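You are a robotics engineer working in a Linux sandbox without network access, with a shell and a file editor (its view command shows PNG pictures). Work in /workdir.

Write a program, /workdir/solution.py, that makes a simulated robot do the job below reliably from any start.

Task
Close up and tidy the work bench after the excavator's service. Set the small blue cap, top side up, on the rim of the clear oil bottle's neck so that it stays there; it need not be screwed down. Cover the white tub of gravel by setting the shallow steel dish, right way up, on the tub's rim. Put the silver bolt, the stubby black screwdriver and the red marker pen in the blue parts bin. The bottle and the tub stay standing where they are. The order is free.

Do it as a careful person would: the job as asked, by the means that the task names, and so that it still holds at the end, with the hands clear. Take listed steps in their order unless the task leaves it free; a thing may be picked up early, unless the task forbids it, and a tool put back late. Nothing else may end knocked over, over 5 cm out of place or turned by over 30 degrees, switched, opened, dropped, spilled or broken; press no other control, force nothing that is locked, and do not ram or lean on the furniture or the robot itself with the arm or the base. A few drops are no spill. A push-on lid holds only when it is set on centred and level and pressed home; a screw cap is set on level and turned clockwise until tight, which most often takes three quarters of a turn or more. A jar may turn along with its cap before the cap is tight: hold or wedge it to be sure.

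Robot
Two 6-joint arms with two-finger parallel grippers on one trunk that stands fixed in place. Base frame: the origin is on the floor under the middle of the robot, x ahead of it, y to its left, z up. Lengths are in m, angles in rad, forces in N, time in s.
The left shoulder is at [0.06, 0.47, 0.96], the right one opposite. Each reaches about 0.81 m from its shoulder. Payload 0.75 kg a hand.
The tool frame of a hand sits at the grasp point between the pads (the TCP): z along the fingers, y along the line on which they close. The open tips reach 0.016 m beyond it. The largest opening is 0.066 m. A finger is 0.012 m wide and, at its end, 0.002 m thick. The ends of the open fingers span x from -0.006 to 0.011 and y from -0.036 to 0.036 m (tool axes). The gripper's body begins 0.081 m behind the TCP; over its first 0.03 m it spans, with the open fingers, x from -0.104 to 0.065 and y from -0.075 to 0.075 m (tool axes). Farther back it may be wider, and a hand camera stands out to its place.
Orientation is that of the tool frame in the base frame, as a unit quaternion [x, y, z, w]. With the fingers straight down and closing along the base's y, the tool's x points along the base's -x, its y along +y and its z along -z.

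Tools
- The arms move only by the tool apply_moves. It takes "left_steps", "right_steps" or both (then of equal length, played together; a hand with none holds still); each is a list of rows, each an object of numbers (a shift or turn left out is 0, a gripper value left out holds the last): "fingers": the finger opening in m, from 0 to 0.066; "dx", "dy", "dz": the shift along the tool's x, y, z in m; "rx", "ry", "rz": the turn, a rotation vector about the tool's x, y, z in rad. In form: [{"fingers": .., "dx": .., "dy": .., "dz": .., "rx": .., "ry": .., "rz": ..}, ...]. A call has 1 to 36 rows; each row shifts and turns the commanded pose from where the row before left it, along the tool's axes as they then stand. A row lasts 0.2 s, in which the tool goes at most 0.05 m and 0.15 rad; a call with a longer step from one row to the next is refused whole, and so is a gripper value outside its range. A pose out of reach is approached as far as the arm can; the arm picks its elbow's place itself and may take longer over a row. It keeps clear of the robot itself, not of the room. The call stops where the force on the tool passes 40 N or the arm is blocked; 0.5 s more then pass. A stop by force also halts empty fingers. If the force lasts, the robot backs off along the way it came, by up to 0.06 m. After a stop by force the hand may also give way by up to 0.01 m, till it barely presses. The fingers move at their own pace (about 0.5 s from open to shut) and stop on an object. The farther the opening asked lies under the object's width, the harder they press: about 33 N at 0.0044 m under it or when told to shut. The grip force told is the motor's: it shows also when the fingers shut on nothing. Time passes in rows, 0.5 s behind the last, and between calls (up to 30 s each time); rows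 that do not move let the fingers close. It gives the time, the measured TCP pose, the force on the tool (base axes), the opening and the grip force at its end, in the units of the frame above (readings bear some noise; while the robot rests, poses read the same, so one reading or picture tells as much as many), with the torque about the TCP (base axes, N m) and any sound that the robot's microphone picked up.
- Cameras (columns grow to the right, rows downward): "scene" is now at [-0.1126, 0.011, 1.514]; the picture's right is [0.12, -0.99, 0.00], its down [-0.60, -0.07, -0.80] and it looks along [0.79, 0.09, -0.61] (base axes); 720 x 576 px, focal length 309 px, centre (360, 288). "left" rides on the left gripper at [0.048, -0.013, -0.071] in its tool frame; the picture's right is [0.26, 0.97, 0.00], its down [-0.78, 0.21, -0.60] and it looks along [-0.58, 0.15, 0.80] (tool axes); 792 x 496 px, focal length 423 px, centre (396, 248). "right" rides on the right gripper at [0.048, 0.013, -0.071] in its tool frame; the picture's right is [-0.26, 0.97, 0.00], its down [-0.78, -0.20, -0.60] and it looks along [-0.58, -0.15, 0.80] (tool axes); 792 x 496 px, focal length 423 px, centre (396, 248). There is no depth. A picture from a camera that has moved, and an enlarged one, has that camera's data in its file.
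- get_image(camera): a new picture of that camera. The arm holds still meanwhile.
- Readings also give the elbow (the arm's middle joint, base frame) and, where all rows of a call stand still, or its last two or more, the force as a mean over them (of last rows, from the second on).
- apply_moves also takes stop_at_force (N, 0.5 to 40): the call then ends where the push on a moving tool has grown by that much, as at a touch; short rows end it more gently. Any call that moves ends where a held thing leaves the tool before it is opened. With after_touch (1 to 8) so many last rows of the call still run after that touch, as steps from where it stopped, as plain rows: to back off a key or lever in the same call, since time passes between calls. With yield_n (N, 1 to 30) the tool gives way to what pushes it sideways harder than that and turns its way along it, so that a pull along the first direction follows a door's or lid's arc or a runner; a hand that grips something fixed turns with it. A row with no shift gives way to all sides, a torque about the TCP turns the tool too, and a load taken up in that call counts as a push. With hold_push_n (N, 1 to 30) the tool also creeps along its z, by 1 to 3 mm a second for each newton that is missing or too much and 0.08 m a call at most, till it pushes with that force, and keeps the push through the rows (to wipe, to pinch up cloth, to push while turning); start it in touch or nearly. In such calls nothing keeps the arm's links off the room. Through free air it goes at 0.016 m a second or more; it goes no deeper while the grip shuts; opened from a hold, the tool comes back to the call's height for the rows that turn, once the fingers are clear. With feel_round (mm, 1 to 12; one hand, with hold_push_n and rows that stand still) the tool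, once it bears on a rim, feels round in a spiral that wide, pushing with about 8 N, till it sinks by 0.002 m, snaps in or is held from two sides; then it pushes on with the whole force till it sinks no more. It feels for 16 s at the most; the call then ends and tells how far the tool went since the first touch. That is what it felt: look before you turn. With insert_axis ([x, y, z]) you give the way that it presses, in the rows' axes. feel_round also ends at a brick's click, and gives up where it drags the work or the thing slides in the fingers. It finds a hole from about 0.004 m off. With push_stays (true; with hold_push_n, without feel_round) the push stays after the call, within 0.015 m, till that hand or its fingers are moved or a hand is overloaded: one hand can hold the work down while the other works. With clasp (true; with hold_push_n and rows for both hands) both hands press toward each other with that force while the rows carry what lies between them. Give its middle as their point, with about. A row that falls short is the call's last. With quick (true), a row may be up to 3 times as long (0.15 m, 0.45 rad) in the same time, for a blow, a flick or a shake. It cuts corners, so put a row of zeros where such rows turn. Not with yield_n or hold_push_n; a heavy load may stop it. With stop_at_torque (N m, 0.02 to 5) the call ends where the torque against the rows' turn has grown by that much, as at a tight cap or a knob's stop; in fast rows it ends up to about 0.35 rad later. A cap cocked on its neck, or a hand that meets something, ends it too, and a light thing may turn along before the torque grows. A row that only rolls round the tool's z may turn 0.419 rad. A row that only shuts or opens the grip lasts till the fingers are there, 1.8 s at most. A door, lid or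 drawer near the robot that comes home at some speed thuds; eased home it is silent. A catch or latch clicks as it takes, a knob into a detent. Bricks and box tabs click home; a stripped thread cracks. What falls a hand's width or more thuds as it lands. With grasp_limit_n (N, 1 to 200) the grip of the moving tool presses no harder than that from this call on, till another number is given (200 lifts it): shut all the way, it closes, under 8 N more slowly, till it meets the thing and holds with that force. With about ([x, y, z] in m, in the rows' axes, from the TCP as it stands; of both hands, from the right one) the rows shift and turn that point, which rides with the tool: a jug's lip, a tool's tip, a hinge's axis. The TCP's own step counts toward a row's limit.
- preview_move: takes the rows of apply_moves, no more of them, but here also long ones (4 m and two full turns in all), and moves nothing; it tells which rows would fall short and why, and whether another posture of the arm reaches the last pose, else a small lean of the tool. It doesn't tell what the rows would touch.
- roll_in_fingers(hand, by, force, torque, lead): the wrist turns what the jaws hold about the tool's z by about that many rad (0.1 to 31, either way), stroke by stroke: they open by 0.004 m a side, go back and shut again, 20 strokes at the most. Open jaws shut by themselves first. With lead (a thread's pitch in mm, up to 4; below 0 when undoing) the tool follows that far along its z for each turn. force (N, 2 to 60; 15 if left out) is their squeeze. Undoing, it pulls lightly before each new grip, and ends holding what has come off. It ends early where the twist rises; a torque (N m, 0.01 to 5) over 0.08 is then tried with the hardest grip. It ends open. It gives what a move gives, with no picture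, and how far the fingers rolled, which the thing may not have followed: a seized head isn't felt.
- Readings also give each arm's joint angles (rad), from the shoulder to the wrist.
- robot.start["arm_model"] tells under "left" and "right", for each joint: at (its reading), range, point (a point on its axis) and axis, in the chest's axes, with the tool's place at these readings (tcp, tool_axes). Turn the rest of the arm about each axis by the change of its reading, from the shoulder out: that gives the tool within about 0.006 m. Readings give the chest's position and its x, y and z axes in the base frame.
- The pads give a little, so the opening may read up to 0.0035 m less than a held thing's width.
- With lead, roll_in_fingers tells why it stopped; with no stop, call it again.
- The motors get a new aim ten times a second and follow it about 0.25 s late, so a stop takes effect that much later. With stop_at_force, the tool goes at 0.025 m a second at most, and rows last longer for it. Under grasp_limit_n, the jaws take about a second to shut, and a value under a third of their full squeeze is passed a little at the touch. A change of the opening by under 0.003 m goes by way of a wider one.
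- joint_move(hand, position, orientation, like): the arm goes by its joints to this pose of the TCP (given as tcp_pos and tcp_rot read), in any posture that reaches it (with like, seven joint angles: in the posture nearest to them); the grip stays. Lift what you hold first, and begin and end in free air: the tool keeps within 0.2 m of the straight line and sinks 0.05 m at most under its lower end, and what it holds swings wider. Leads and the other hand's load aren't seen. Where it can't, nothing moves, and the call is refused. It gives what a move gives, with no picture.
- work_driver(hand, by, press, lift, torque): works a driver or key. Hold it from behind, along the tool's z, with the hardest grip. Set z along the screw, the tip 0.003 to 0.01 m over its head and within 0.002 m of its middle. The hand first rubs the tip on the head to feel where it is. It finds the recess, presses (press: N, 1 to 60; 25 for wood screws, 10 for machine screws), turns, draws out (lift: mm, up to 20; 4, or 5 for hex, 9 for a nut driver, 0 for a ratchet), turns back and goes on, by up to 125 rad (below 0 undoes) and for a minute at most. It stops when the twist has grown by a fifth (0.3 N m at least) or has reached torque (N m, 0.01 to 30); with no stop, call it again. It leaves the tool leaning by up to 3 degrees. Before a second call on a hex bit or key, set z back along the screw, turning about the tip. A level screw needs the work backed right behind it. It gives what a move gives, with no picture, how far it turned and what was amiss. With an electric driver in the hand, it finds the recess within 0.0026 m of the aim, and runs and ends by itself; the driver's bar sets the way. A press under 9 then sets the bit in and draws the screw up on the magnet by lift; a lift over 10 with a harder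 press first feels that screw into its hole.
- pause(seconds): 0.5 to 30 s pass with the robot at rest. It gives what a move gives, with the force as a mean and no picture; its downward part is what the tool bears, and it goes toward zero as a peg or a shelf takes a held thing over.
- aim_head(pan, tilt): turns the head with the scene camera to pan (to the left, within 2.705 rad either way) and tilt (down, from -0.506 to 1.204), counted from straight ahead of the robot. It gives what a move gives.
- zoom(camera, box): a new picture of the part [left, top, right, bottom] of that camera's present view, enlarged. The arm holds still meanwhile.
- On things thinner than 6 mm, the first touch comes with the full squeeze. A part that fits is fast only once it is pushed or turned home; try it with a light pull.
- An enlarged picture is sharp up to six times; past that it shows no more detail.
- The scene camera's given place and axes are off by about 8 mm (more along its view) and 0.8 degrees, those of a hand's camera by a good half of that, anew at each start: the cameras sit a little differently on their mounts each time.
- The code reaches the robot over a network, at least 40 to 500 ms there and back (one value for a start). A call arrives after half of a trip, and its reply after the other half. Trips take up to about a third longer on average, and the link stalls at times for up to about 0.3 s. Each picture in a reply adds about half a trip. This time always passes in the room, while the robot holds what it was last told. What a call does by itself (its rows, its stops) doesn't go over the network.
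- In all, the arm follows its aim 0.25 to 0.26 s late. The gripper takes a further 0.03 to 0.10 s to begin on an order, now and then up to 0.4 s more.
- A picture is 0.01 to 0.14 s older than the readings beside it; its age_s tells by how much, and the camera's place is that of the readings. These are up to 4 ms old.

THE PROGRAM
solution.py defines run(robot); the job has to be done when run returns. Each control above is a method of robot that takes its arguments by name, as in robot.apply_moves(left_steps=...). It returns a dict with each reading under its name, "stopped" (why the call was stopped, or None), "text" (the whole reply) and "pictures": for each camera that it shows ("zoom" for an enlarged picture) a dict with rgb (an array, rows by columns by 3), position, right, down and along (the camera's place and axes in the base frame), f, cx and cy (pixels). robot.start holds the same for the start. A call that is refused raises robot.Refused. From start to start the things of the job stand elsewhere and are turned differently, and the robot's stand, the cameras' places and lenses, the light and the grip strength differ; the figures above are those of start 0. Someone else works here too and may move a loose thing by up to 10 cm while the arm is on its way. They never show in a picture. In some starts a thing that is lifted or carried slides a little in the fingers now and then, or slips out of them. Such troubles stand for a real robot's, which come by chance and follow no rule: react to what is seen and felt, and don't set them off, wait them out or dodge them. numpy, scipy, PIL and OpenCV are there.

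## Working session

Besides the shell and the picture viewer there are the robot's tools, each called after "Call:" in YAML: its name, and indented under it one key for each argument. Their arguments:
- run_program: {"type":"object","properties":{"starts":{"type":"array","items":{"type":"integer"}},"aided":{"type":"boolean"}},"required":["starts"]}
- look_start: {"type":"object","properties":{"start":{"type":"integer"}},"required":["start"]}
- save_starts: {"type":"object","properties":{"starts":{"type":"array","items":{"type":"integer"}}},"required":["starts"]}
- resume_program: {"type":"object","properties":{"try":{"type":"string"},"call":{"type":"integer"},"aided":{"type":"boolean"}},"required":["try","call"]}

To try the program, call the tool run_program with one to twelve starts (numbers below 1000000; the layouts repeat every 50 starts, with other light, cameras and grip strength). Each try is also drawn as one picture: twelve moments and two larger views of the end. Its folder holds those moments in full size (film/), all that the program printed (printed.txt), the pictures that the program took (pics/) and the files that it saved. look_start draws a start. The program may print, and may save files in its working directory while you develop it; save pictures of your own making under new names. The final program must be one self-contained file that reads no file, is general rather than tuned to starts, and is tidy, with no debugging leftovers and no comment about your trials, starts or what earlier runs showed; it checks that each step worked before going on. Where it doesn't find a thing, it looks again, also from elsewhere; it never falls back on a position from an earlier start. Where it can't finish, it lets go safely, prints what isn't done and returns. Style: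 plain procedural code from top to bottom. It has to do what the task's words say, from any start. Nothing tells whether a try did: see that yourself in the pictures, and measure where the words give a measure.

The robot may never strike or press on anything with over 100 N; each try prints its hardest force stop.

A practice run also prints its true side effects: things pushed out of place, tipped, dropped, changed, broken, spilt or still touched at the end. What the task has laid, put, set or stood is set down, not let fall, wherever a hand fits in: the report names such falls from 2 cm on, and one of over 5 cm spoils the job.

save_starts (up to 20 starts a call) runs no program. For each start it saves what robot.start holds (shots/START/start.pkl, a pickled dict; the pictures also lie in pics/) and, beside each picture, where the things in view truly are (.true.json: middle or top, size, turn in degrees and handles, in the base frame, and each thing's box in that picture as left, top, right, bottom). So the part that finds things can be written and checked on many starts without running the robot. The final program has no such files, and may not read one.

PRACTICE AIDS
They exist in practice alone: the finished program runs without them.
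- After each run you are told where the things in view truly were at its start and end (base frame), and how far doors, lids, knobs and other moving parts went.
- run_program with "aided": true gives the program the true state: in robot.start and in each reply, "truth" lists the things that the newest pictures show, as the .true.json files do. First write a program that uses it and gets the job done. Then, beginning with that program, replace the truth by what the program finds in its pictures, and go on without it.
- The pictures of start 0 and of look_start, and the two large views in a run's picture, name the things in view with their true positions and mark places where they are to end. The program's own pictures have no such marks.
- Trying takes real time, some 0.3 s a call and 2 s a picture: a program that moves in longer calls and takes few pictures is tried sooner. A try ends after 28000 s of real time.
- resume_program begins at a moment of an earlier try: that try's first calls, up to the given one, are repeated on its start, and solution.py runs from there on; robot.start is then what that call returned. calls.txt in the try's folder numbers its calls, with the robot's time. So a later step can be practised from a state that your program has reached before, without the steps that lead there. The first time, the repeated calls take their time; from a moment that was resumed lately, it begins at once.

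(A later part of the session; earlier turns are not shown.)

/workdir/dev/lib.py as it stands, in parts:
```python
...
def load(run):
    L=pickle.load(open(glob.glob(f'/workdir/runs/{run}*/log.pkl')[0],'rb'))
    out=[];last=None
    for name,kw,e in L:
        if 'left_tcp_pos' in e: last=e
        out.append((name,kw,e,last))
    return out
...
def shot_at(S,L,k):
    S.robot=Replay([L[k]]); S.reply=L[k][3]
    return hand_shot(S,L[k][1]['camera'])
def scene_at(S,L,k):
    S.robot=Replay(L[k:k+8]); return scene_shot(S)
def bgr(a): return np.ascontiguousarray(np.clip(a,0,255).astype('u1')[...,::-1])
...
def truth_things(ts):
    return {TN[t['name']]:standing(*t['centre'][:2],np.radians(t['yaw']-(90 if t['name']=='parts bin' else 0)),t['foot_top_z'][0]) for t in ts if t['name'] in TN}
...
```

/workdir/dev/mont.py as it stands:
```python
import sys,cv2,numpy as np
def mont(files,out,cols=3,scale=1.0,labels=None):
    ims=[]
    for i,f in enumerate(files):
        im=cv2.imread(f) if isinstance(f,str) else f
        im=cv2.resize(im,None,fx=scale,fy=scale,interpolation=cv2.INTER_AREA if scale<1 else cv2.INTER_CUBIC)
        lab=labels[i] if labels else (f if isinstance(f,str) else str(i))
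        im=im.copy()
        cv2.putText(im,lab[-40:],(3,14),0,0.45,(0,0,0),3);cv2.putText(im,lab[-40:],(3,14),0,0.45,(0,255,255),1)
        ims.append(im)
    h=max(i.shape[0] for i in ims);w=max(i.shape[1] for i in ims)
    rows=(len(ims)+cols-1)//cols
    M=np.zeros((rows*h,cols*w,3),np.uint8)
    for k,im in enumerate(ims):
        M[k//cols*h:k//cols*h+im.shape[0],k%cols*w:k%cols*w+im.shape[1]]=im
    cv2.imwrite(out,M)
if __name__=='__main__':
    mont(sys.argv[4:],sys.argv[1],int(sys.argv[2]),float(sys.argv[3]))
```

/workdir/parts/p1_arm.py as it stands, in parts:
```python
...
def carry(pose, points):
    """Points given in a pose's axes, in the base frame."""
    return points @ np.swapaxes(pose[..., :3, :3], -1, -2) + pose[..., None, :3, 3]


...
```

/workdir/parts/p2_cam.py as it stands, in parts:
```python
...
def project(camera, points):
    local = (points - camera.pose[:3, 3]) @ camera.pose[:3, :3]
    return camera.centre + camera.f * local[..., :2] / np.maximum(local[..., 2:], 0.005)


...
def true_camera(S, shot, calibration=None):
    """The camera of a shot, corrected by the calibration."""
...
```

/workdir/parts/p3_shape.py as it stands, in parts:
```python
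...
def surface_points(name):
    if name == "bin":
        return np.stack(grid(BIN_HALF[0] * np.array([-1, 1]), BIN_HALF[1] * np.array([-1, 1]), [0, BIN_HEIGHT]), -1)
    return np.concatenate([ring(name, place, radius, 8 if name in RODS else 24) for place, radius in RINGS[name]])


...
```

Call:
run_program:
  starts: [4,5,6,7,8,9,10,11,12,13,14,15]
  aided: true

```text
start 4: the program ran to its end; ended at 197 s after 85 calls; force stops 0; side effects: none; picture: runs/009_start4/film.png
truly, at the start (base frame, m): lid middle [0.49, -0.35, 0.908], turned -90.0 degrees; bottle of hydraulic oil middle [0.335, -0.176, 0.994], turned 46.0 degrees; steel parts dish middle [0.57, 0.11, 0.921], turned -90.0 degrees; tub of model gravel middle [0.503, -0.077, 0.943], turned 114.0 degrees; marker pen middle [0.433, 0.487, 0.909], turned 151.0 degrees; parts bin middle [0.438, 0.299, 0.962], turned -85.0 degrees; stubby screwdriver middle [0.35, 0.151, 0.916], turned 76.0 degrees; bolt middle [0.356, 0.021, 0.909], turned -88.0 degrees
truly, at the end (base frame, m): lid middle [0.49, -0.35, 0.908], turned -90.0 degrees; bottle of hydraulic oil middle [0.335, -0.176, 0.994], turned 46.0 degrees; steel parts dish middle [0.57, 0.11, 0.921], turned -90.0 degrees; tub of model gravel middle [0.503, -0.077, 0.943], turned 114.0 degrees; marker pen middle [0.433, 0.487, 0.909], turned 151.0 degrees; parts bin middle [0.438, 0.299, 0.962], turned -85.0 degrees; stubby screwdriver middle [0.35, 0.151, 0.916], turned 76.0 degrees; bolt middle [0.356, 0.021, 0.909], turned -88.0 degrees
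truly, parts that move: kitchen scale tare button slides from 0 (shut) to 2 (open) mm: -0 at the start, -0 to -0 on the way, -0 at the end; left bench drawer slides from 0 (shut) to 340 (open) mm: 0 at the start, 0 to 0 on the way, 0 at the end; charger start key slides from 0 (shut) to 2 (open) mm: -0 at the start, -0 to -0 on the way, -0 at the end; right bench drawer slides from 0 (shut) to 340 (open) mm: 0 at the start, 0 to 0 on the way, 0 at the end; oil flow dial turns from -120 (shut) to 120 (open) degrees: 0 at the start, 0 to 0 on the way, 0 at the end; transmitter power switch slides from -12 (shut) to 0 (open) mm: -0 at the start, -0 to -0 on the way, -0 at the end; right stick turns from 0 (shut) to 25 (open) degrees: 0 at the start, 0 to 0 on the way, 0 at the end; right stick sideways turns from 0 (shut) to 25 (open) degrees: -0 at the start, -0 to -0 on the way, -0 at the end
ties 10
   snap 36 wide marker 18
   snap 38 near marker 11
   snap 42 wide bin 40
   snap 46 wide screwdriver 40
   snap 48 near screwdriver 40
   snap 52 wide bolt 40
   snap 54 near bolt 40
   snap 57 wide dish 40
   snap 59 near dish 20
   snap 66 wide cap 40
   snap 68 near cap 40
   snap 72 wide bottle 40
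   snap 75 wide tub 40
   snap 78 wide bolt 23
   snap 81 near bolt 40

start 5: the program ran to its end; ended at 168 s after 81 calls; force stops 0; side effects: none; picture: runs/009_start5/film.png
truly, at the start (base frame, m): lid middle [0.54, -0.45, 0.908], turned -90.0 degrees; bottle of hydraulic oil middle [0.42, -0.379, 0.994], turned 154.0 degrees; steel parts dish middle [0.62, 0.01, 0.921], turned -90.0 degrees; tub of model gravel middle [0.58, -0.171, 0.943], turned -50.0 degrees; marker pen middle [0.416, 0.358, 0.909], turned -174.0 degrees; parts bin middle [0.576, 0.228, 0.962], turned -87.0 degrees; stubby screwdriver middle [0.474, 0.091, 0.916], turned -165.0 degrees; bolt middle [0.467, -0.014, 0.909], turned -100.0 degrees; kitchen scale tare button middle [0.634, 0.405, 0.919], slid to -0.0 (shut 0.0, open 0.002)
truly, at the end (base frame, m): lid middle [0.54, -0.45, 0.908], turned -90.0 degrees; bottle of hydraulic oil middle [0.42, -0.379, 0.994], turned 154.0 degrees; steel parts dish middle [0.62, 0.01, 0.921], turned -90.0 degrees; tub of model gravel middle [0.58, -0.171, 0.943], turned -50.0 degrees; marker pen middle [0.416, 0.358, 0.909], turned -174.0 degrees; parts bin middle [0.576, 0.228, 0.962], turned -87.0 degrees; stubby screwdriver middle [0.424, 0.116, 0.916], turned -165.0 degrees; bolt middle [0.467, -0.014, 0.909], turned -100.0 degrees
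truly, parts that move: kitchen scale tare button slides from 0 (shut) to 2 (open) mm: -0 at the start, -0 to -0 on the way, -0 at the end; left bench drawer slides from 0 (shut) to 340 (open) mm: 0 at the start, 0 to 0 on the way, 0 at the end; charger start key slides from 0 (shut) to 2 (open) mm: -0 at the start, -0 to -0 on the way, -0 at the end; right bench drawer slides from 0 (shut) to 340 (open) mm: 0 at the start, 0 to 0 on the way, 0 at the end; oil flow dial turns from -120 (shut) to 120 (open) degrees: 0 at the start, 0 to 0 on the way, 0 at the end; transmitter power switch slides from -12 (shut) to 0 (open) mm: -0 at the start, -0 to -0 on the way, -0 at the end; right stick turns from 0 (shut) to 25 (open) degrees: 0 at the start, 0 to 0 on the way, 0 at the end; right stick sideways turns from 0 (shut) to 25 (open) degrees: -0 at the start, -0 to -0 on the way, -0 at the end
ties 10
   snap 36 wide marker 40
   snap 38 near marker 40
   snap 42 wide bin 40
   snap 45 wide screwdriver 40
   MOVED screwdriver [0.474 0.091 0.9  ] [0.424 0.116 0.9  ] call 45
   snap 49 wide bolt 40
   snap 53 near bolt 40
   snap 61 wide cap 40
   snap 64 near cap 25
   snap 68 wide bottle 40
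   snap 71 wide tub 40
   snap 75 wide bolt 33
   snap 78 near bolt 19

start 6: the program ran to its end; ended at 176 s after 87 calls; force stops 0; side effects: none; picture: runs/009_start6/film.png
truly, at the start (base frame, m): lid middle [0.49, -0.4, 0.908], turned -90.0 degrees; bottle of hydraulic oil middle [0.44, -0.235, 0.994], turned -74.0 degrees; steel parts dish middle [0.559, 0.066, 0.921], turned -72.0 degrees; tub of model gravel middle [0.49, -0.1, 0.943], turned -90.0 degrees; marker pen middle [0.399, 0.557, 0.909], turned -24.0 degrees; parts bin middle [0.427, 0.358, 0.962], turned -164.0 degrees; stubby screwdriver middle [0.393, 0.015, 0.916], turned 103.0 degrees; bolt middle [0.321, 0.032, 0.909], turned -97.0 degrees; left bench drawer middle [0.468, 0.315, 0.789], slid to 0.0 (shut 0.0, open 0.34); kitchen scale middle [0.67, 0.51, 0.909], turned -90.0 degrees
truly, at the end (base frame, m): lid middle [0.49, -0.4, 0.908], turned -90.0 degrees; bottle of hydraulic oil middle [0.44, -0.235, 0.994], turned -74.0 degrees; steel parts dish middle [0.559, 0.066, 0.921], turned -72.0 degrees; tub of model gravel middle [0.49, -0.1, 0.943], turned -90.0 degrees; marker pen middle [0.399, 0.557, 0.909], turned -24.0 degrees; parts bin middle [0.427, 0.358, 0.962], turned -164.0 degrees; stubby screwdriver middle [0.393, 0.015, 0.916], turned 103.0 degrees; bolt middle [0.321, 0.032, 0.909], turned -97.0 degrees
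truly, parts that move: left bench drawer slides from 0 (shut) to 340 (open) mm: 0 at the start, 0 to 0 on the way, 0 at the end; kitchen scale tare button slides from 0 (shut) to 2 (open) mm: -0 at the start, -0 to -0 on the way, -0 at the end; charger start key slides from 0 (shut) to 2 (open) mm: -0 at the start, -0 to -0 on the way, -0 at the end; right bench drawer slides from 0 (shut) to 340 (open) mm: 0 at the start, 0 to 0 on the way, 0 at the end; oil flow dial turns from -120 (shut) to 120 (open) degrees: 0 at the start, 0 to 0 on the way, 0 at the end; transmitter power switch slides from -12 (shut) to 0 (open) mm: -0 at the start, -0 to -0 on the way, -0 at the end; right stick turns from 0 (shut) to 25 (open) degrees: 0 at the start, 0 to 0 on the way, 0 at the end; right stick sideways turns from 0 (shut) to 25 (open) degrees: -0 at the start, -0 to -0 on the way, -0 at the end
ties 10
   snap 36 wide marker 16
   snap 38 near marker 13
   snap 42 wide bin 40
   snap 45 wide screwdriver 40
   snap 48 near screwdriver 40
   snap 52 wide bolt 40
   snap 55 near bolt 40
   snap 58 wide dish 40
   snap 61 near dish None
   snap 66 wide cap 40
   snap 68 near cap 40
   snap 72 wide bottle 40
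   snap 76 wide tub 40
   snap 80 wide bolt 16
   snap 83 near bolt 11

start 7: the program ran to its end; ended at 184 s after 93 calls; force stops 0; side effects: none; picture: runs/009_start7/film.png
truly, at the start (base frame, m): lid middle [0.44, -0.4, 0.908], turned -90.0 degrees; bottle of hydraulic oil middle [0.38, -0.22, 0.994], turned 8.0 degrees; steel parts dish middle [0.51, 0.06, 0.921], turned -90.0 degrees; tub of model gravel middle [0.493, -0.089, 0.943], turned -4.0 degrees; marker pen middle [0.418, 0.507, 0.909], turned -143.0 degrees; parts bin middle [0.435, 0.292, 0.962], turned -88.0 degrees; stubby screwdriver middle [0.29, 0.123, 0.916], turned 110.0 degrees; bolt middle [0.331, -0.051, 0.909], turned -138.0 degrees; kitchen scale tare button middle [0.534, 0.455, 0.919], slid to -0.0 (shut 0.0, open 0.002); kitchen scale middle [0.62, 0.51, 0.909], turned -90.0 degrees; left bench drawer middle [0.418, 0.315, 0.789], slid to 0.0 (shut 0.0, open 0.34); right bench drawer middle [0.418, -0.27, 0.789], slid to 0.0 (shut 0.0, open 0.34)
truly, at the end (base frame, m): lid middle [0.44, -0.4, 0.908], turned -90.0 degrees; bottle of hydraulic oil middle [0.38, -0.22, 0.994], turned 8.0 degrees; steel parts dish middle [0.51, 0.06, 0.921], turned -90.0 degrees; tub of model gravel middle [0.493, -0.089, 0.943], turned -4.0 degrees; marker pen middle [0.418, 0.507, 0.909], turned -143.0 degrees; parts bin middle [0.435, 0.292, 0.962], turned -88.0 degrees; stubby screwdriver middle [0.29, 0.123, 0.916], turned 110.0 degrees; bolt middle [0.331, -0.051, 0.909], turned -138.0 degrees; kitchen scale middle [0.62, 0.51, 0.909], turned -90.0 degrees; left bench drawer middle [0.418, 0.315, 0.789], slid to 0.0 (shut 0.0, open 0.34)
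truly, parts that move: kitchen scale tare button slides from 0 (shut) to 2 (open) mm: -0 at the start, -0 to -0 on the way, -0 at the end; left bench drawer slides from 0 (shut) to 340 (open) mm: 0 at the start, 0 to 0 on the way, 0 at the end; right bench drawer slides from 0 (shut) to 340 (open) mm: 0 at the start, 0 to 0 on the way, 0 at the end; charger start key slides from 0 (shut) to 2 (open) mm: -0 at the start, -0 to -0 on the way, -0 at the end; oil flow dial turns from -120 (shut) to 120 (open) degrees: 0 at the start, 0 to 0 on the way, 0 at the end; transmitter power switch slides from -12 (shut) to 0 (open) mm: -0 at the start, -0 to -0 on the way, -0 at the end; right stick turns from 0 (shut) to 25 (open) degrees: 0 at the start, 0 to 0 on the way, 0 at the end; left stick turns from 0 (shut) to 25 (open) degrees: 0 at the start, 0 to 0 on the way, 0 at the end
ties 10
   snap 36 wide marker 40
   snap 38 near marker 40
   snap 42 wide bin 38
   snap 46 wide screwdriver 40
   snap 49 near screwdriver 40
   snap 53 wide bolt 32
   snap 55 near bolt 27
   snap 58 wide dish 31
   snap 61 near dish None
   snap 67 wide cap 40
   snap 70 near cap 40
   snap 74 wide bottle 40
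   snap 77 wide tub 40
   snap 81 wide dish 38
   snap 83 near dish None
   snap 87 wide bolt 40
   snap 90 near bolt 40

start 8: the program ran to its end; ended at 197 s after 79 calls; force stops 0; side effects: none; picture: runs/009_start8/film.png
truly, at the start (base frame, m): lid middle [0.49, -0.25, 0.908], turned -90.0 degrees; bottle of hydraulic oil middle [0.461, -0.097, 0.994], turned 78.0 degrees; steel parts dish middle [0.592, 0.199, 0.921], turned -176.0 degrees; tub of model gravel middle [0.544, 0.036, 0.943], turned 82.0 degrees; marker pen middle [0.354, 0.449, 0.909], turned -77.0 degrees; parts bin middle [0.562, 0.404, 0.962], turned 72.0 degrees; stubby screwdriver middle [0.324, 0.227, 0.916], turned 98.0 degrees; bolt middle [0.434, 0.17, 0.909], turned -115.0 degrees
truly, at the end (base frame, m): lid middle [0.49, -0.25, 0.908], turned -90.0 degrees; bottle of hydraulic oil middle [0.461, -0.097, 0.994], turned 78.0 degrees; steel parts dish middle [0.592, 0.199, 0.921], turned -176.0 degrees; tub of model gravel middle [0.544, 0.036, 0.943], turned 82.0 degrees; marker pen middle [0.354, 0.449, 0.909], turned -77.0 degrees; parts bin middle [0.562, 0.404, 0.962], turned 72.0 degrees; stubby screwdriver middle [0.324, 0.227, 0.916], turned 98.0 degrees; bolt middle [0.434, 0.17, 0.909], turned -115.0 degrees; left bench drawer middle [0.468, 0.465, 0.789], slid to 0.0 (shut 0.0, open 0.34)
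truly, parts that move: left bench drawer slides from 0 (shut) to 340 (open) mm: 0 at the start, 0 to 0 on the way, 0 at the end; kitchen scale tare button slides from 0 (shut) to 2 (open) mm: -0 at the start, -0 to -0 on the way, -0 at the end; charger start key slides from 0 (shut) to 2 (open) mm: -0 at the start, -0 to -0 on the way, -0 at the end; right bench drawer slides from 0 (shut) to 340 (open) mm: 0 at the start, 0 to 0 on the way, 0 at the end; oil flow dial turns from -120 (shut) to 120 (open) degrees: 0 at the start, 0 to 0 on the way, 0 at the end; right stick turns from 0 (shut) to 25 (open) degrees: 0 at the start, 0 to 0 on the way, 0 at the end; transmitter power switch slides from -12 (shut) to 0 (open) mm: -0 at the start, -0 to -0 on the way, -0 at the end; right stick sideways turns from 0 (shut) to 25 (open) degrees: -0 at the start, -0 to -0 on the way, -0 at the end
ties 10
   snap 37 wide marker 32
   snap 39 near marker 40
   snap 43 wide bin 40
   snap 46 wide screwdriver 40
   snap 48 near screwdriver 40
   snap 52 wide bolt 23
   snap 54 near bolt 12
   snap 58 wide dish 40
   snap 60 near dish 11
   snap 66 wide cap 40
   snap 68 near cap 40
   snap 72 wide bottle 40
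   snap 76 wide tub 40

start 9: the program ran to its end; ended at 189 s after 80 calls; force stops 0; side effects: none; picture: runs/009_start9/film.png
truly, at the start (base frame, m): lid middle [0.49, -0.55, 0.908], turned -90.0 degrees; bottle of hydraulic oil middle [0.529, -0.434, 0.994], turned -85.0 degrees; steel parts dish middle [0.57, -0.09, 0.921], turned -90.0 degrees; tub of model gravel middle [0.43, -0.298, 0.943], turned -105.0 degrees; marker pen middle [0.367, 0.395, 0.909], turned 82.0 degrees; parts bin middle [0.486, 0.146, 0.962], turned 91.0 degrees; stubby screwdriver middle [0.341, 0.008, 0.916], turned -17.0 degrees; bolt middle [0.366, -0.187, 0.909], turned 164.0 degrees
truly, at the end (base frame, m): lid middle [0.49, -0.55, 0.908], turned -90.0 degrees; bottle of hydraulic oil middle [0.529, -0.434, 0.994], turned -85.0 degrees; steel parts dish middle [0.57, -0.09, 0.921], turned -90.0 degrees; tub of model gravel middle [0.43, -0.298, 0.943], turned -105.0 degrees; marker pen middle [0.336, 0.453, 0.909], turned 89.0 degrees; parts bin middle [0.486, 0.146, 0.962], turned 91.0 degrees; stubby screwdriver middle [0.341, 0.008, 0.916], turned -17.0 degrees; bolt middle [0.366, -0.187, 0.909], turned 164.0 degrees; right bench drawer middle [0.468, -0.42, 0.789], slid to 0.0 (shut 0.0, open 0.34)
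truly, parts that move: right bench drawer slides from 0 (shut) to 340 (open) mm: 0 at the start, 0 to 0 on the way, 0 at the end; kitchen scale tare button slides from 0 (shut) to 2 (open) mm: -0 at the start, -0 to -0 on the way, -0 at the end; left bench drawer slides from 0 (shut) to 340 (open) mm: 0 at the start, 0 to 0 on the way, 0 at the end; charger start key slides from 0 (shut) to 2 (open) mm: -0 at the start, -0 to -0 on the way, -0 at the end; oil flow dial turns from -120 (shut) to 120 (open) degrees: 0 at the start, 0 to 0 on the way, 0 at the end; transmitter power switch slides from -12 (shut) to 0 (open) mm: -0 at the start, -0 to -0 on the way, -0 at the end; right stick turns from 0 (shut) to 25 (open) degrees: 0 at the start, 0 to 0 on the way, 0 at the end; right stick sideways turns from 0 (shut) to 25 (open) degrees: -0 at the start, -0 to -0 on the way, -0 at the end
ties 10
   snap 37 wide marker 25
   snap 39 near marker 38
   MOVED marker [0.367 0.395 0.9  ] [0.336 0.453 0.9  ] call 39
   snap 43 wide bin 40
   snap 47 wide screwdriver 40
   snap 49 near screwdriver 40
   snap 55 wide cap 40
   snap 58 near cap 40
   snap 62 wide bottle 40
   snap 65 wide tub 40
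   snap 68 wide dish 40
   snap 71 near dish 40
   snap 75 wide bolt 40
   snap 77 near bolt 40

start 10: the program ran to its end; ended at 183 s after 91 calls; force stops 0; side effects: none; picture: runs/009_start10/film.png
truly, at the start (base frame, m): lid middle [0.44, -0.4, 0.908], turned -90.0 degrees; bottle of hydraulic oil middle [0.335, -0.212, 0.994], turned 82.0 degrees; steel parts dish middle [0.525, 0.064, 0.921], turned -8.0 degrees; tub of model gravel middle [0.49, -0.13, 0.943], turned -80.0 degrees; marker pen middle [0.33, 0.498, 0.909], turned 151.0 degrees; parts bin middle [0.538, 0.304, 0.962], turned 89.0 degrees; stubby screwdriver middle [0.351, 0.079, 0.916], turned -160.0 degrees; bolt middle [0.335, -0.051, 0.909], turned -90.0 degrees; kitchen scale tare button middle [0.534, 0.455, 0.919], slid to -0.0 (shut 0.0, open 0.002); kitchen scale middle [0.62, 0.51, 0.909], turned -90.0 degrees; left bench drawer middle [0.418, 0.315, 0.789], slid to 0.0 (shut 0.0, open 0.34); right bench drawer middle [0.418, -0.27, 0.789], slid to 0.0 (shut 0.0, open 0.34)
truly, at the end (base frame, m): lid middle [0.44, -0.4, 0.908], turned -90.0 degrees; bottle of hydraulic oil middle [0.335, -0.212, 0.994], turned 82.0 degrees; steel parts dish middle [0.525, 0.064, 0.921], turned -8.0 degrees; tub of model gravel middle [0.49, -0.13, 0.943], turned -80.0 degrees; marker pen middle [0.33, 0.498, 0.909], turned 151.0 degrees; parts bin middle [0.538, 0.304, 0.962], turned 89.0 degrees; stubby screwdriver middle [0.351, 0.079, 0.916], turned -160.0 degrees; bolt middle [0.335, -0.051, 0.909], turned -90.0 degrees; kitchen scale middle [0.62, 0.51, 0.909], turned -90.0 degrees; left bench drawer middle [0.418, 0.315, 0.789], slid to 0.0 (shut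 0.0, open 0.34)
truly, parts that move: kitchen scale tare button slides from 0 (shut) to 2 (open) mm: -0 at the start, -0 to -0 on the way, -0 at the end; left bench drawer slides from 0 (shut) to 340 (open) mm: 0 at the start, 0 to 0 on the way, 0 at the end; right bench drawer slides from 0 (shut) to 340 (open) mm: 0 at the start, 0 to 0 on the way, 0 at the end; charger start key slides from 0 (shut) to 2 (open) mm: -0 at the start, -0 to -0 on the way, -0 at the end; oil flow dial turns from -120 (shut) to 120 (open) degrees: 0 at the start, 0 to 0 on the way, 0 at the end; transmitter power switch slides from -12 (shut) to 0 (open) mm: -0 at the start, -0 to -0 on the way, -0 at the end; right stick turns from 0 (shut) to 25 (open) degrees: 0 at the start, 0 to 0 on the way, 0 at the end; left stick turns from 0 (shut) to 25 (open) degrees: 0 at the start, 0 to 0 on the way, 0 at the end
ties 10
   snap 37 wide marker 30
   snap 39 near marker 32
   snap 42 wide bin 40
   snap 45 wide screwdriver 40
   snap 48 near screwdriver 38
   snap 52 wide bolt 40
   snap 54 near bolt 40
   snap 58 wide dish 40
   snap 61 near dish None
   snap 67 wide cap 40
   snap 69 near cap 40
   snap 73 wide bottle 40
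   snap 76 wide tub 40
   snap 79 wide dish 34
   snap 81 near dish None
   snap 85 wide bolt 39
   snap 88 near bolt 37

start 11: the program ran to its end; ended at 194 s after 82 calls; force stops 0; side effects: none; picture: runs/009_start11/film.png
truly, at the start (base frame, m): lid middle [0.54, -0.45, 0.908], turned -90.0 degrees; bottle of hydraulic oil middle [0.451, -0.294, 0.994], turned 51.0 degrees; steel parts dish middle [0.62, 0.01, 0.921], turned -90.0 degrees; tub of model gravel middle [0.598, -0.226, 0.943], turned 165.0 degrees; marker pen middle [0.409, 0.33, 0.909], turned 92.0 degrees; parts bin middle [0.57, 0.219, 0.962], turned -73.0 degrees; stubby screwdriver middle [0.41, 0.06, 0.916], turned -178.0 degrees; bolt middle [0.423, -0.062, 0.909], turned -66.0 degrees; kitchen scale tare button middle [0.634, 0.405, 0.919], slid to -0.0 (shut 0.0, open 0.002)
truly, at the end (base frame, m): lid middle [0.54, -0.45, 0.908], turned -90.0 degrees; bottle of hydraulic oil middle [0.451, -0.294, 0.994], turned 51.0 degrees; steel parts dish middle [0.62, 0.01, 0.921], turned -90.0 degrees; tub of model gravel middle [0.598, -0.226, 0.943], turned 165.0 degrees; marker pen middle [0.409, 0.33, 0.909], turned 92.0 degrees; parts bin middle [0.628, 0.205, 0.962], turned -74.0 degrees; stubby screwdriver middle [0.41, 0.06, 0.916], turned -178.0 degrees; bolt middle [0.423, -0.062, 0.909], turned -66.0 degrees
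truly, parts that move: kitchen scale tare button slides from 0 (shut) to 2 (open) mm: -0 at the start, -0 to -0 on the way, -0 at the end; left bench drawer slides from 0 (shut) to 340 (open) mm: 0 at the start, 0 to 0 on the way, 0 at the end; charger start key slides from 0 (shut) to 2 (open) mm: -0 at the start, -0 to -0 on the way, -0 at the end; right bench drawer slides from 0 (shut) to 340 (open) mm: 0 at the start, 0 to 0 on the way, 0 at the end; oil flow dial turns from -120 (shut) to 120 (open) degrees: 0 at the start, 0 to 0 on the way, 0 at the end; transmitter power switch slides from -12 (shut) to 0 (open) mm: -0 at the start, -0 to -0 on the way, -0 at the end; right stick turns from 0 (shut) to 25 (open) degrees: 0 at the start, 0 to 0 on the way, 0 at the end; right stick sideways turns from 0 (shut) to 25 (open) degrees: -0 at the start, -0 to -0 on the way, -0 at the end
ties 10
   snap 36 wide marker 40
   snap 39 near marker 40
   snap 43 wide bin 40
   snap 46 wide screwdriver 40
   MOVED bin [0.57  0.219 0.9  ] [0.628 0.205 0.9  ] call 46
   snap 49 near screwdriver 36
   snap 54 wide bolt 40
   snap 56 near bolt 40
   snap 62 wide cap 40
   snap 64 near cap 40
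   snap 68 wide bottle 40
   snap 72 wide tub 40
   snap 76 wide bolt 30
   snap 78 near bolt 30

start 12: the program ran to its end; ended at 191 s after 97 calls; force stops 0; side effects: none; picture: runs/009_start12/film.png
truly, at the start (base frame, m): lid middle [0.49, -0.45, 0.908], turned -90.0 degrees; bottle of hydraulic oil middle [0.422, -0.384, 0.994], turned 9.0 degrees; steel parts dish middle [0.57, 0.01, 0.921], turned -90.0 degrees; tub of model gravel middle [0.441, -0.163, 0.943], turned -58.0 degrees; marker pen middle [0.392, 0.414, 0.909], turned 55.0 degrees; parts bin middle [0.511, 0.234, 0.962], turned -99.0 degrees; stubby screwdriver middle [0.344, 0.089, 0.916], turned -169.0 degrees; bolt middle [0.403, -0.042, 0.909], turned 172.0 degrees; kitchen scale tare button middle [0.584, 0.405, 0.919], slid to -0.0 (shut 0.0, open 0.002); right bench drawer middle [0.468, -0.32, 0.789], slid to 0.0 (shut 0.0, open 0.34); kitchen scale middle [0.67, 0.46, 0.909], turned -90.0 degrees
truly, at the end (base frame, m): lid middle [0.49, -0.45, 0.908], turned -90.0 degrees; bottle of hydraulic oil middle [0.422, -0.384, 0.994], turned 9.0 degrees; steel parts dish middle [0.57, 0.01, 0.921], turned -90.0 degrees; tub of model gravel middle [0.441, -0.163, 0.943], turned -58.0 degrees; marker pen middle [0.392, 0.414, 0.909], turned 55.0 degrees; parts bin middle [0.511, 0.234, 0.962], turned -99.0 degrees; stubby screwdriver middle [0.344, 0.089, 0.916], turned -169.0 degrees; bolt middle [0.403, -0.042, 0.909], turned 172.0 degrees
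truly, parts that move: kitchen scale tare button slides from 0 (shut) to 2 (open) mm: -0 at the start, -0 to -0 on the way, -0 at the end; right bench drawer slides from 0 (shut) to 340 (open) mm: 0 at the start, 0 to 0 on the way, 0 at the end; left bench drawer slides from 0 (shut) to 340 (open) mm: 0 at the start, 0 to 0 on the way, 0 at the end; charger start key slides from 0 (shut) to 2 (open) mm: -0 at the start, -0 to -0 on the way, -0 at the end; oil flow dial turns from -120 (shut) to 120 (open) degrees: 0 at the start, 0 to 0 on the way, 0 at the end; transmitter power switch slides from -12 (shut) to 0 (open) mm: -0 at the start, -0 to -0 on the way, -0 at the end; right stick turns from 0 (shut) to 25 (open) degrees: 0 at the start, 0 to 0 on the way, 0 at the end; right stick sideways turns from 0 (shut) to 25 (open) degrees: -0 at the start, -0 to -0 on the way, -0 at the end
ties 10
   snap 36 wide marker 40
   snap 39 near marker 40
   snap 43 wide bin 40
   snap 46 wide screwdriver 40
   snap 49 near screwdriver 40
   snap 53 wide bolt 40
   snap 55 near bolt 40
   snap 59 wide dish 40
   snap 62 near dish 29
   snap 70 wide cap 40
   snap 73 near cap 40
   snap 78 wide bottle 40
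   snap 81 wide tub 40
   snap 84 wide dish 35
   snap 87 near dish None
   snap 91 wide bolt 36
   snap 94 near bolt 17

start 13: the program ran to its end; ended at 182 s after 91 calls; force stops 0; side effects: none; picture: runs/009_start13/film.png
truly, at the start (base frame, m): lid middle [0.49, -0.4, 0.908], turned -90.0 degrees; bottle of hydraulic oil middle [0.517, -0.156, 0.994], turned -40.0 degrees; steel parts dish middle [0.59, 0.053, 0.921], turned -89.0 degrees; tub of model gravel middle [0.358, -0.128, 0.943], turned 129.0 degrees; marker pen middle [0.521, 0.376, 0.909], turned 21.0 degrees; parts bin middle [0.525, 0.235, 0.962], turned -87.0 degrees; stubby screwdriver middle [0.432, 0.066, 0.916], turned -2.0 degrees; bolt middle [0.341, 0.103, 0.909], turned 98.0 degrees; kitchen scale tare button middle [0.584, 0.455, 0.919], slid to -0.0 (shut 0.0, open 0.002); left bench drawer middle [0.468, 0.315, 0.789], slid to 0.0 (shut 0.0, open 0.34); kitchen scale middle [0.67, 0.51, 0.909], turned -90.0 degrees
truly, at the end (base frame, m): lid middle [0.49, -0.4, 0.908], turned -90.0 degrees; bottle of hydraulic oil middle [0.517, -0.156, 0.994], turned -40.0 degrees; steel parts dish middle [0.59, 0.053, 0.921], turned -89.0 degrees; tub of model gravel middle [0.358, -0.128, 0.943], turned 129.0 degrees; marker pen middle [0.521, 0.376, 0.909], turned 21.0 degrees; parts bin middle [0.525, 0.235, 0.962], turned -87.0 degrees; stubby screwdriver middle [0.432, 0.066, 0.916], turned -2.0 degrees; bolt middle [0.341, 0.103, 0.909], turned 98.0 degrees
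truly, parts that move: kitchen scale tare button slides from 0 (shut) to 2 (open) mm: -0 at the start, -0 to -0 on the way, -0 at the end; left bench drawer slides from 0 (shut) to 340 (open) mm: 0 at the start, 0 to 0 on the way, 0 at the end; charger start key slides from 0 (shut) to 2 (open) mm: -0 at the start, -0 to -0 on the way, -0 at the end; right bench drawer slides from 0 (shut) to 340 (open) mm: 0 at the start, 0 to 0 on the way, 0 at the end; oil flow dial turns from -120 (shut) to 120 (open) degrees: 0 at the start, 0 to 0 on the way, 0 at the end; transmitter power switch slides from -12 (shut) to 0 (open) mm: -0 at the start, -0 to -0 on the way, -0 at the end; right stick turns from 0 (shut) to 25 (open) degrees: 0 at the start, 0 to 0 on the way, 0 at the end; right stick sideways turns from 0 (shut) to 25 (open) degrees: -0 at the start, -0 to -0 on the way, -0 at the end
ties 10
   snap 37 wide marker 40
   snap 40 near marker None
   snap 45 wide bin 40
   snap 49 wide screwdriver 40
   snap 51 near screwdriver 40
   snap 55 wide bolt 40
   snap 57 near bolt 40
   snap 61 wide dish 40
   snap 63 near dish None
   snap 70 wide cap 40
   snap 73 near cap 40
   snap 76 wide bottle 40
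   snap 80 wide tub 40
   snap 84 wide bolt 23
   snap 87 near bolt 12

start 14: the program ran to its end; ended at 180 s after 88 calls; force stops 0; side effects: none; picture: runs/009_start14/film.png
truly, at the start (base frame, m): lid middle [0.54, -0.3, 0.908], turned -90.0 degrees; bottle of hydraulic oil middle [0.452, -0.133, 0.994], turned -70.0 degrees; steel parts dish middle [0.62, 0.16, 0.921], turned -90.0 degrees; tub of model gravel middle [0.566, -0.004, 0.943], turned -78.0 degrees; marker pen middle [0.438, 0.493, 0.909], turned -175.0 degrees; parts bin middle [0.536, 0.349, 0.962], turned -79.0 degrees; stubby screwdriver middle [0.441, 0.163, 0.916], turned 85.0 degrees; bolt middle [0.438, -0.024, 0.909], turned 145.0 degrees
truly, at the end (base frame, m): lid middle [0.54, -0.3, 0.908], turned -90.0 degrees; bottle of hydraulic oil middle [0.452, -0.133, 0.994], turned -70.0 degrees; steel parts dish middle [0.62, 0.16, 0.921], turned -90.0 degrees; tub of model gravel middle [0.566, -0.004, 0.943], turned -78.0 degrees; marker pen middle [0.438, 0.493, 0.909], turned -175.0 degrees; parts bin middle [0.536, 0.349, 0.962], turned -79.0 degrees; stubby screwdriver middle [0.441, 0.163, 0.916], turned 85.0 degrees; bolt middle [0.438, -0.024, 0.909], turned 145.0 degrees
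truly, parts that move: kitchen scale tare button slides from 0 (shut) to 2 (open) mm: -0 at the start, -0 to -0 on the way, -0 at the end; left bench drawer slides from 0 (shut) to 340 (open) mm: 0 at the start, 0 to 0 on the way, 0 at the end; charger start key slides from 0 (shut) to 2 (open) mm: -0 at the start, -0 to -0 on the way, -0 at the end; oil flow dial turns from -120 (shut) to 120 (open) degrees: 0 at the start, 0 to 0 on the way, 0 at the end; transmitter power switch slides from -12 (shut) to 0 (open) mm: -0 at the start, -0 to -0 on the way, -0 at the end; right stick turns from 0 (shut) to 25 (open) degrees: 0 at the start, 0 to 0 on the way, 0 at the end; right bench drawer slides from 0 (shut) to 340 (open) mm: 0 at the start, 0 to 0 on the way, 0 at the end; right stick sideways turns from 0 (shut) to 25 (open) degrees: -0 at the start, -0 to -0 on the way, -0 at the end
ties 10
   snap 36 wide marker 40
   snap 38 near marker 40
   snap 42 wide bin 40
   snap 46 wide screwdriver 40
   snap 49 near screwdriver 30
   snap 53 wide bolt 40
   snap 55 near bolt 40
   snap 59 wide dish 40
   snap 61 near dish None
   snap 68 wide cap 40
   snap 70 near cap 40
   snap 74 wide bottle 40
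   snap 78 wide tub None
   snap 82 wide bolt 40
   snap 85 near bolt 31

start 15: the program ran to its end; ended at 173 s after 88 calls; force stops 0; side effects: none; picture: runs/009_start15/film.png
truly, at the start (base frame, m): lid middle [0.59, -0.45, 0.908], turned -90.0 degrees; bottle of hydraulic oil middle [0.456, -0.356, 0.994], turned -79.0 degrees; steel parts dish middle [0.675, -0.1, 0.921], turned -175.0 degrees; tub of model gravel middle [0.478, -0.145, 0.943], turned -25.0 degrees; marker pen middle [0.547, 0.461, 0.909], turned -117.0 degrees; parts bin middle [0.541, 0.222, 0.962], turned 179.0 degrees; stubby screwdriver middle [0.465, 0.052, 0.916], turned -1.0 degrees; bolt middle [0.475, -0.038, 0.909], turned 8.0 degrees
truly, at the end (base frame, m): lid middle [0.59, -0.45, 0.908], turned -90.0 degrees; bottle of hydraulic oil middle [0.456, -0.356, 0.994], turned -79.0 degrees; steel parts dish middle [0.675, -0.1, 0.921], turned -175.0 degrees; tub of model gravel middle [0.478, -0.145, 0.943], turned -25.0 degrees; marker pen middle [0.547, 0.461, 0.909], turned -117.0 degrees; parts bin middle [0.541, 0.222, 0.962], turned 179.0 degrees; stubby screwdriver middle [0.465, 0.052, 0.916], turned -1.0 degrees; bolt middle [0.475, -0.038, 0.909], turned 8.0 degrees
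truly, parts that move: kitchen scale tare button slides from 0 (shut) to 2 (open) mm: -0 at the start, -0 to -0 on the way, -0 at the end; left bench drawer slides from 0 (shut) to 340 (open) mm: 0 at the start, 0 to 0 on the way, 0 at the end; charger start key slides from 0 (shut) to 2 (open) mm: -0 at the start, -0 to -0 on the way, -0 at the end; right bench drawer slides from 0 (shut) to 340 (open) mm: 0 at the start, 0 to 0 on the way, 0 at the end; oil flow dial turns from -120 (shut) to 120 (open) degrees: 0 at the start, 0 to 0 on the way, 0 at the end; transmitter power switch slides from -12 (shut) to 0 (open) mm: -0 at the start, -0 to -0 on the way, -0 at the end; right stick turns from 0 (shut) to 25 (open) degrees: 0 at the start, 0 to 0 on the way, 0 at the end; right stick sideways turns from 0 (shut) to 25 (open) degrees: -0 at the start, -0 to -0 on the way, -0 at the end
ties 9
   snap 36 wide marker 40
   snap 38 near marker 40
   snap 42 wide bin 40
   snap 45 wide screwdriver 40
   snap 48 near screwdriver 40
   snap 52 wide bolt 40
   snap 54 near bolt 34
   snap 60 wide cap 40
   snap 63 near cap 40
   snap 67 wide bottle 40
   snap 70 wide tub 40
   snap 73 wide dish 40
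   snap 77 near dish 40
   snap 82 wide bolt 40
   snap 85 near bolt 30
```

```bash
cd /workdir && cat >> dev/lib.py <<'E'
def dataset(run):
    """S with scene, and list of (k, tag, shot, truth things)"""
    d=glob.glob(f'/workdir/runs/{run}*/log.pkl')[0][:-8]; L=load(run)
    S=SimpleNamespace(calibration=pickle.load(open(d+('/cal2.pkl' if run=='007' else '/cal.pkl'),'rb')),ties=[],fingertips=[],things={})
    k0=[i for i,e in enumerate(L) if e[0]=='zoom'][0]
    S.scene=scene_at(S,L,k0); out=[]; T={}
    for k,e in enumerate(L):
        T.update(truth_things(e[2].get('truth') or []))
        if k==k0+7: out.append((k,'scene',S.scene,dict(T)))
        if e[0]=='get_image': out.append((k,e[1].get('tag') or 'cal',shot_at(S,L,k),dict(T)))
    return S,out
RUNS=['009_start%d/'%n for n in range(4,16)]
def crop(S,shot,pts,size=200,pad=1.3):
    px=project(true_camera(S,shot),pts); c=(px.min(0)+px.max(0))/2; r=max(np.ptp(px,axis=0).max()*pad/2,20); s=size/2/r
    M=np.array([[s,0,size/2-c[0]*s],[0,s,size/2-c[1]*s]])
    return cv2.warpAffine(bgr(shot.rgb),M,(size,size),flags=cv2.INTER_CUBIC),M
E
sed -i "s#glob.glob(f'/workdir/runs/{run}\*/log.pkl')#glob.glob(f'/workdir/runs/{run}'+('' if run.endswith('/') else '*/')+'log.pkl')#g" dev/lib.py
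cat > /tmp/v1.py <<'E'
exec(open('/workdir/dev/lib.py').read())
ims=[]
for run in RUNS:
    S,D=dataset(run)
    k,tag,shot,T=D[0]
    for n in ('bolt','screwdriver','marker','cap','bottle','tub','dish','bin'):
        ims.append(crop(S,shot,carry(T[n],surface_points(n)),158,1.5 if n in ('bolt','cap') else 1.2)[0])
ims=[ims[8*j+i] for i in range(8) for j in range(12)]
mont(ims,'view/m.png',12,labels=['']*96)
E
python3 /tmp/v1.py
```

```text
(no output)
```

View /workdir/view/m.png

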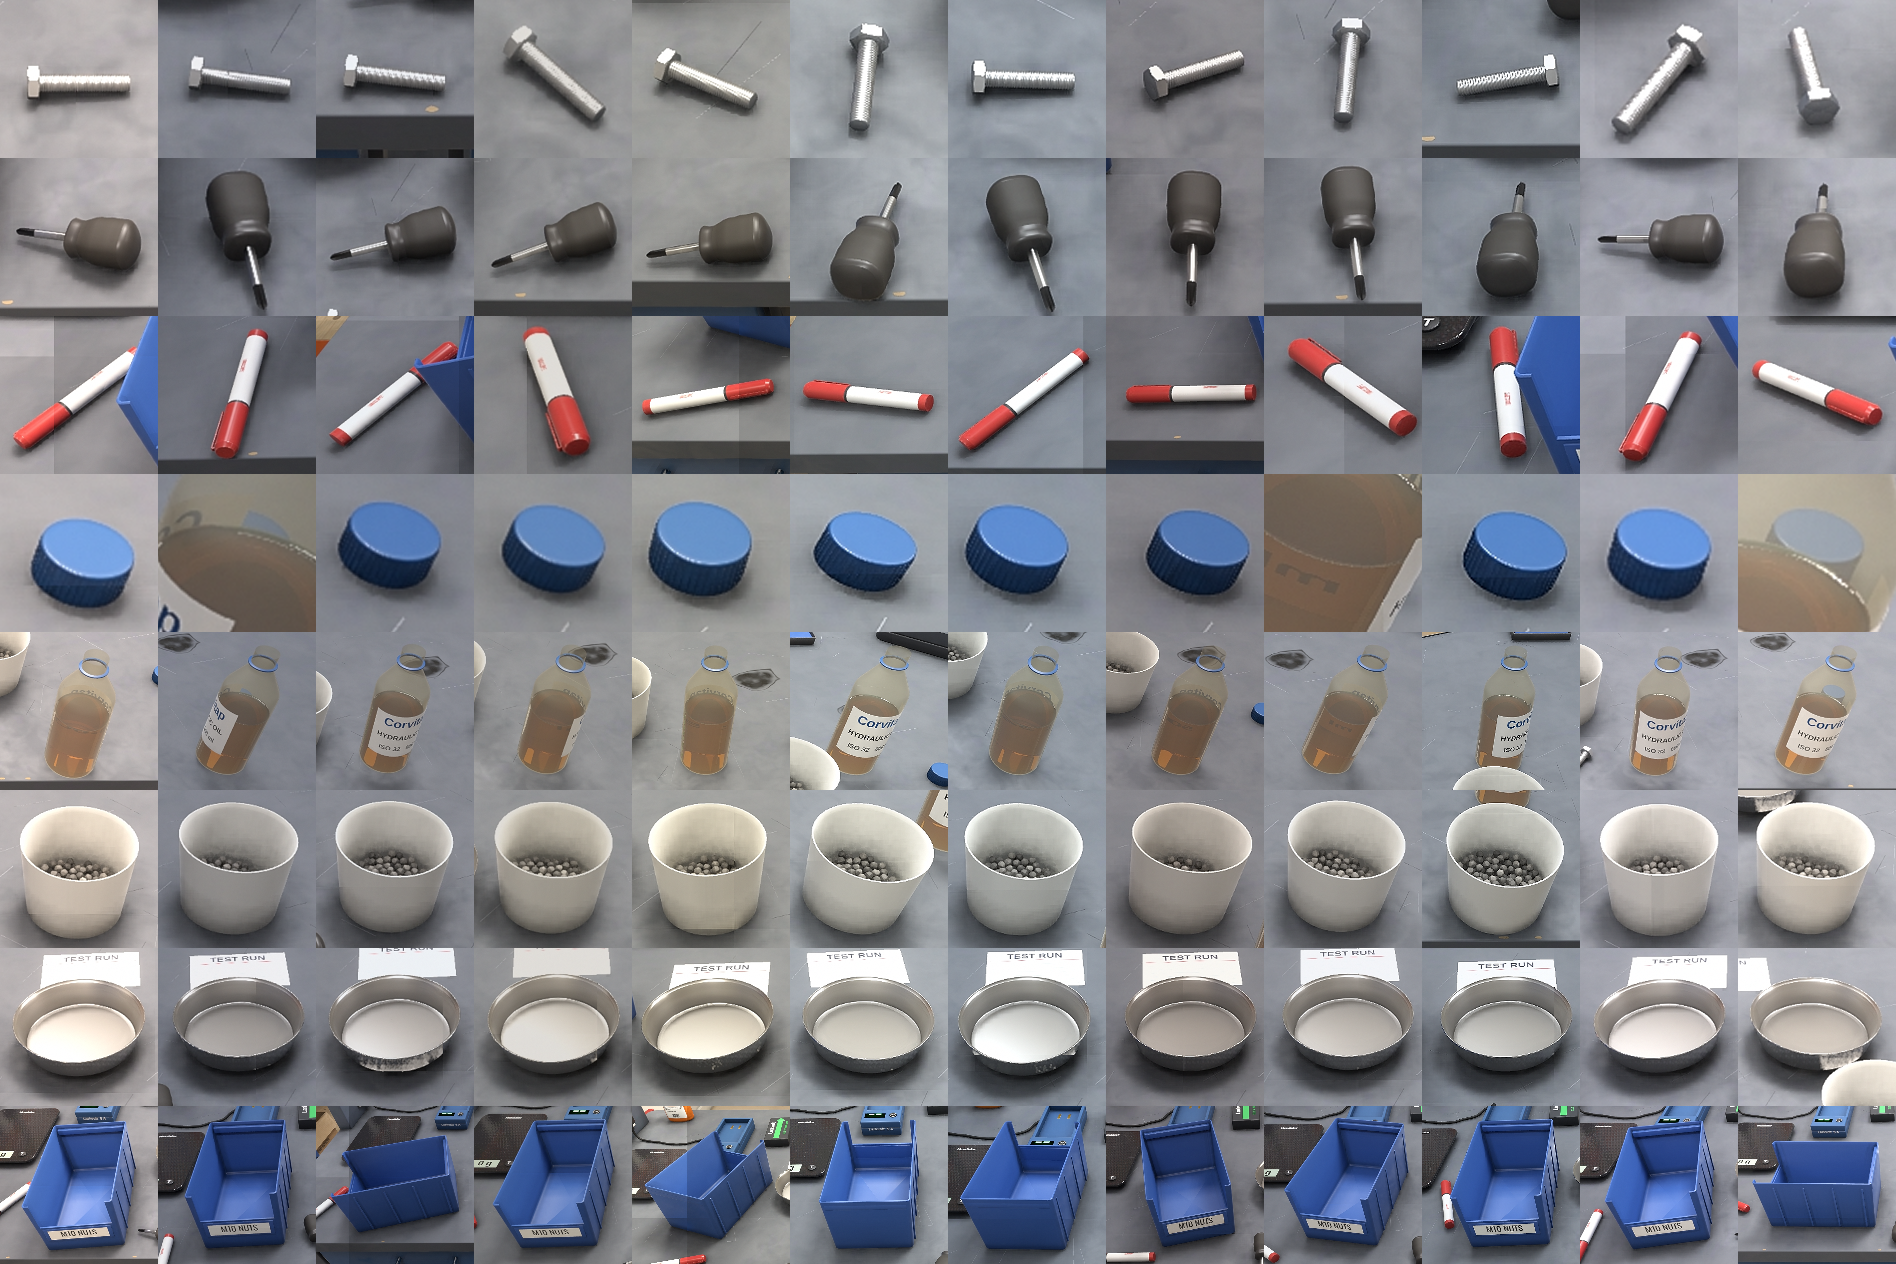

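```bash
cd /workdir && cat > /tmp/v1.py <<'E'
exec(open('/workdir/dev/lib.py').read())
ims=[];lab=[]
for run in RUNS[1:12:3]:
    S,D=dataset(run)
    for want in ('wide bolt','near bolt','near screwdriver','wide bin','wide dish','near dish','wide tub','wide bottle'):
        m=[d for d in D if d[1]==want]
        ims.append(bgr(m[0][2].rgb) if m else np.zeros((496,792,3),'u1')); lab.append(run+want)
mont(ims,'view/m.png',4,0.55,lab)
E
python3 /tmp/v1.py
```

```text
(no output)
```

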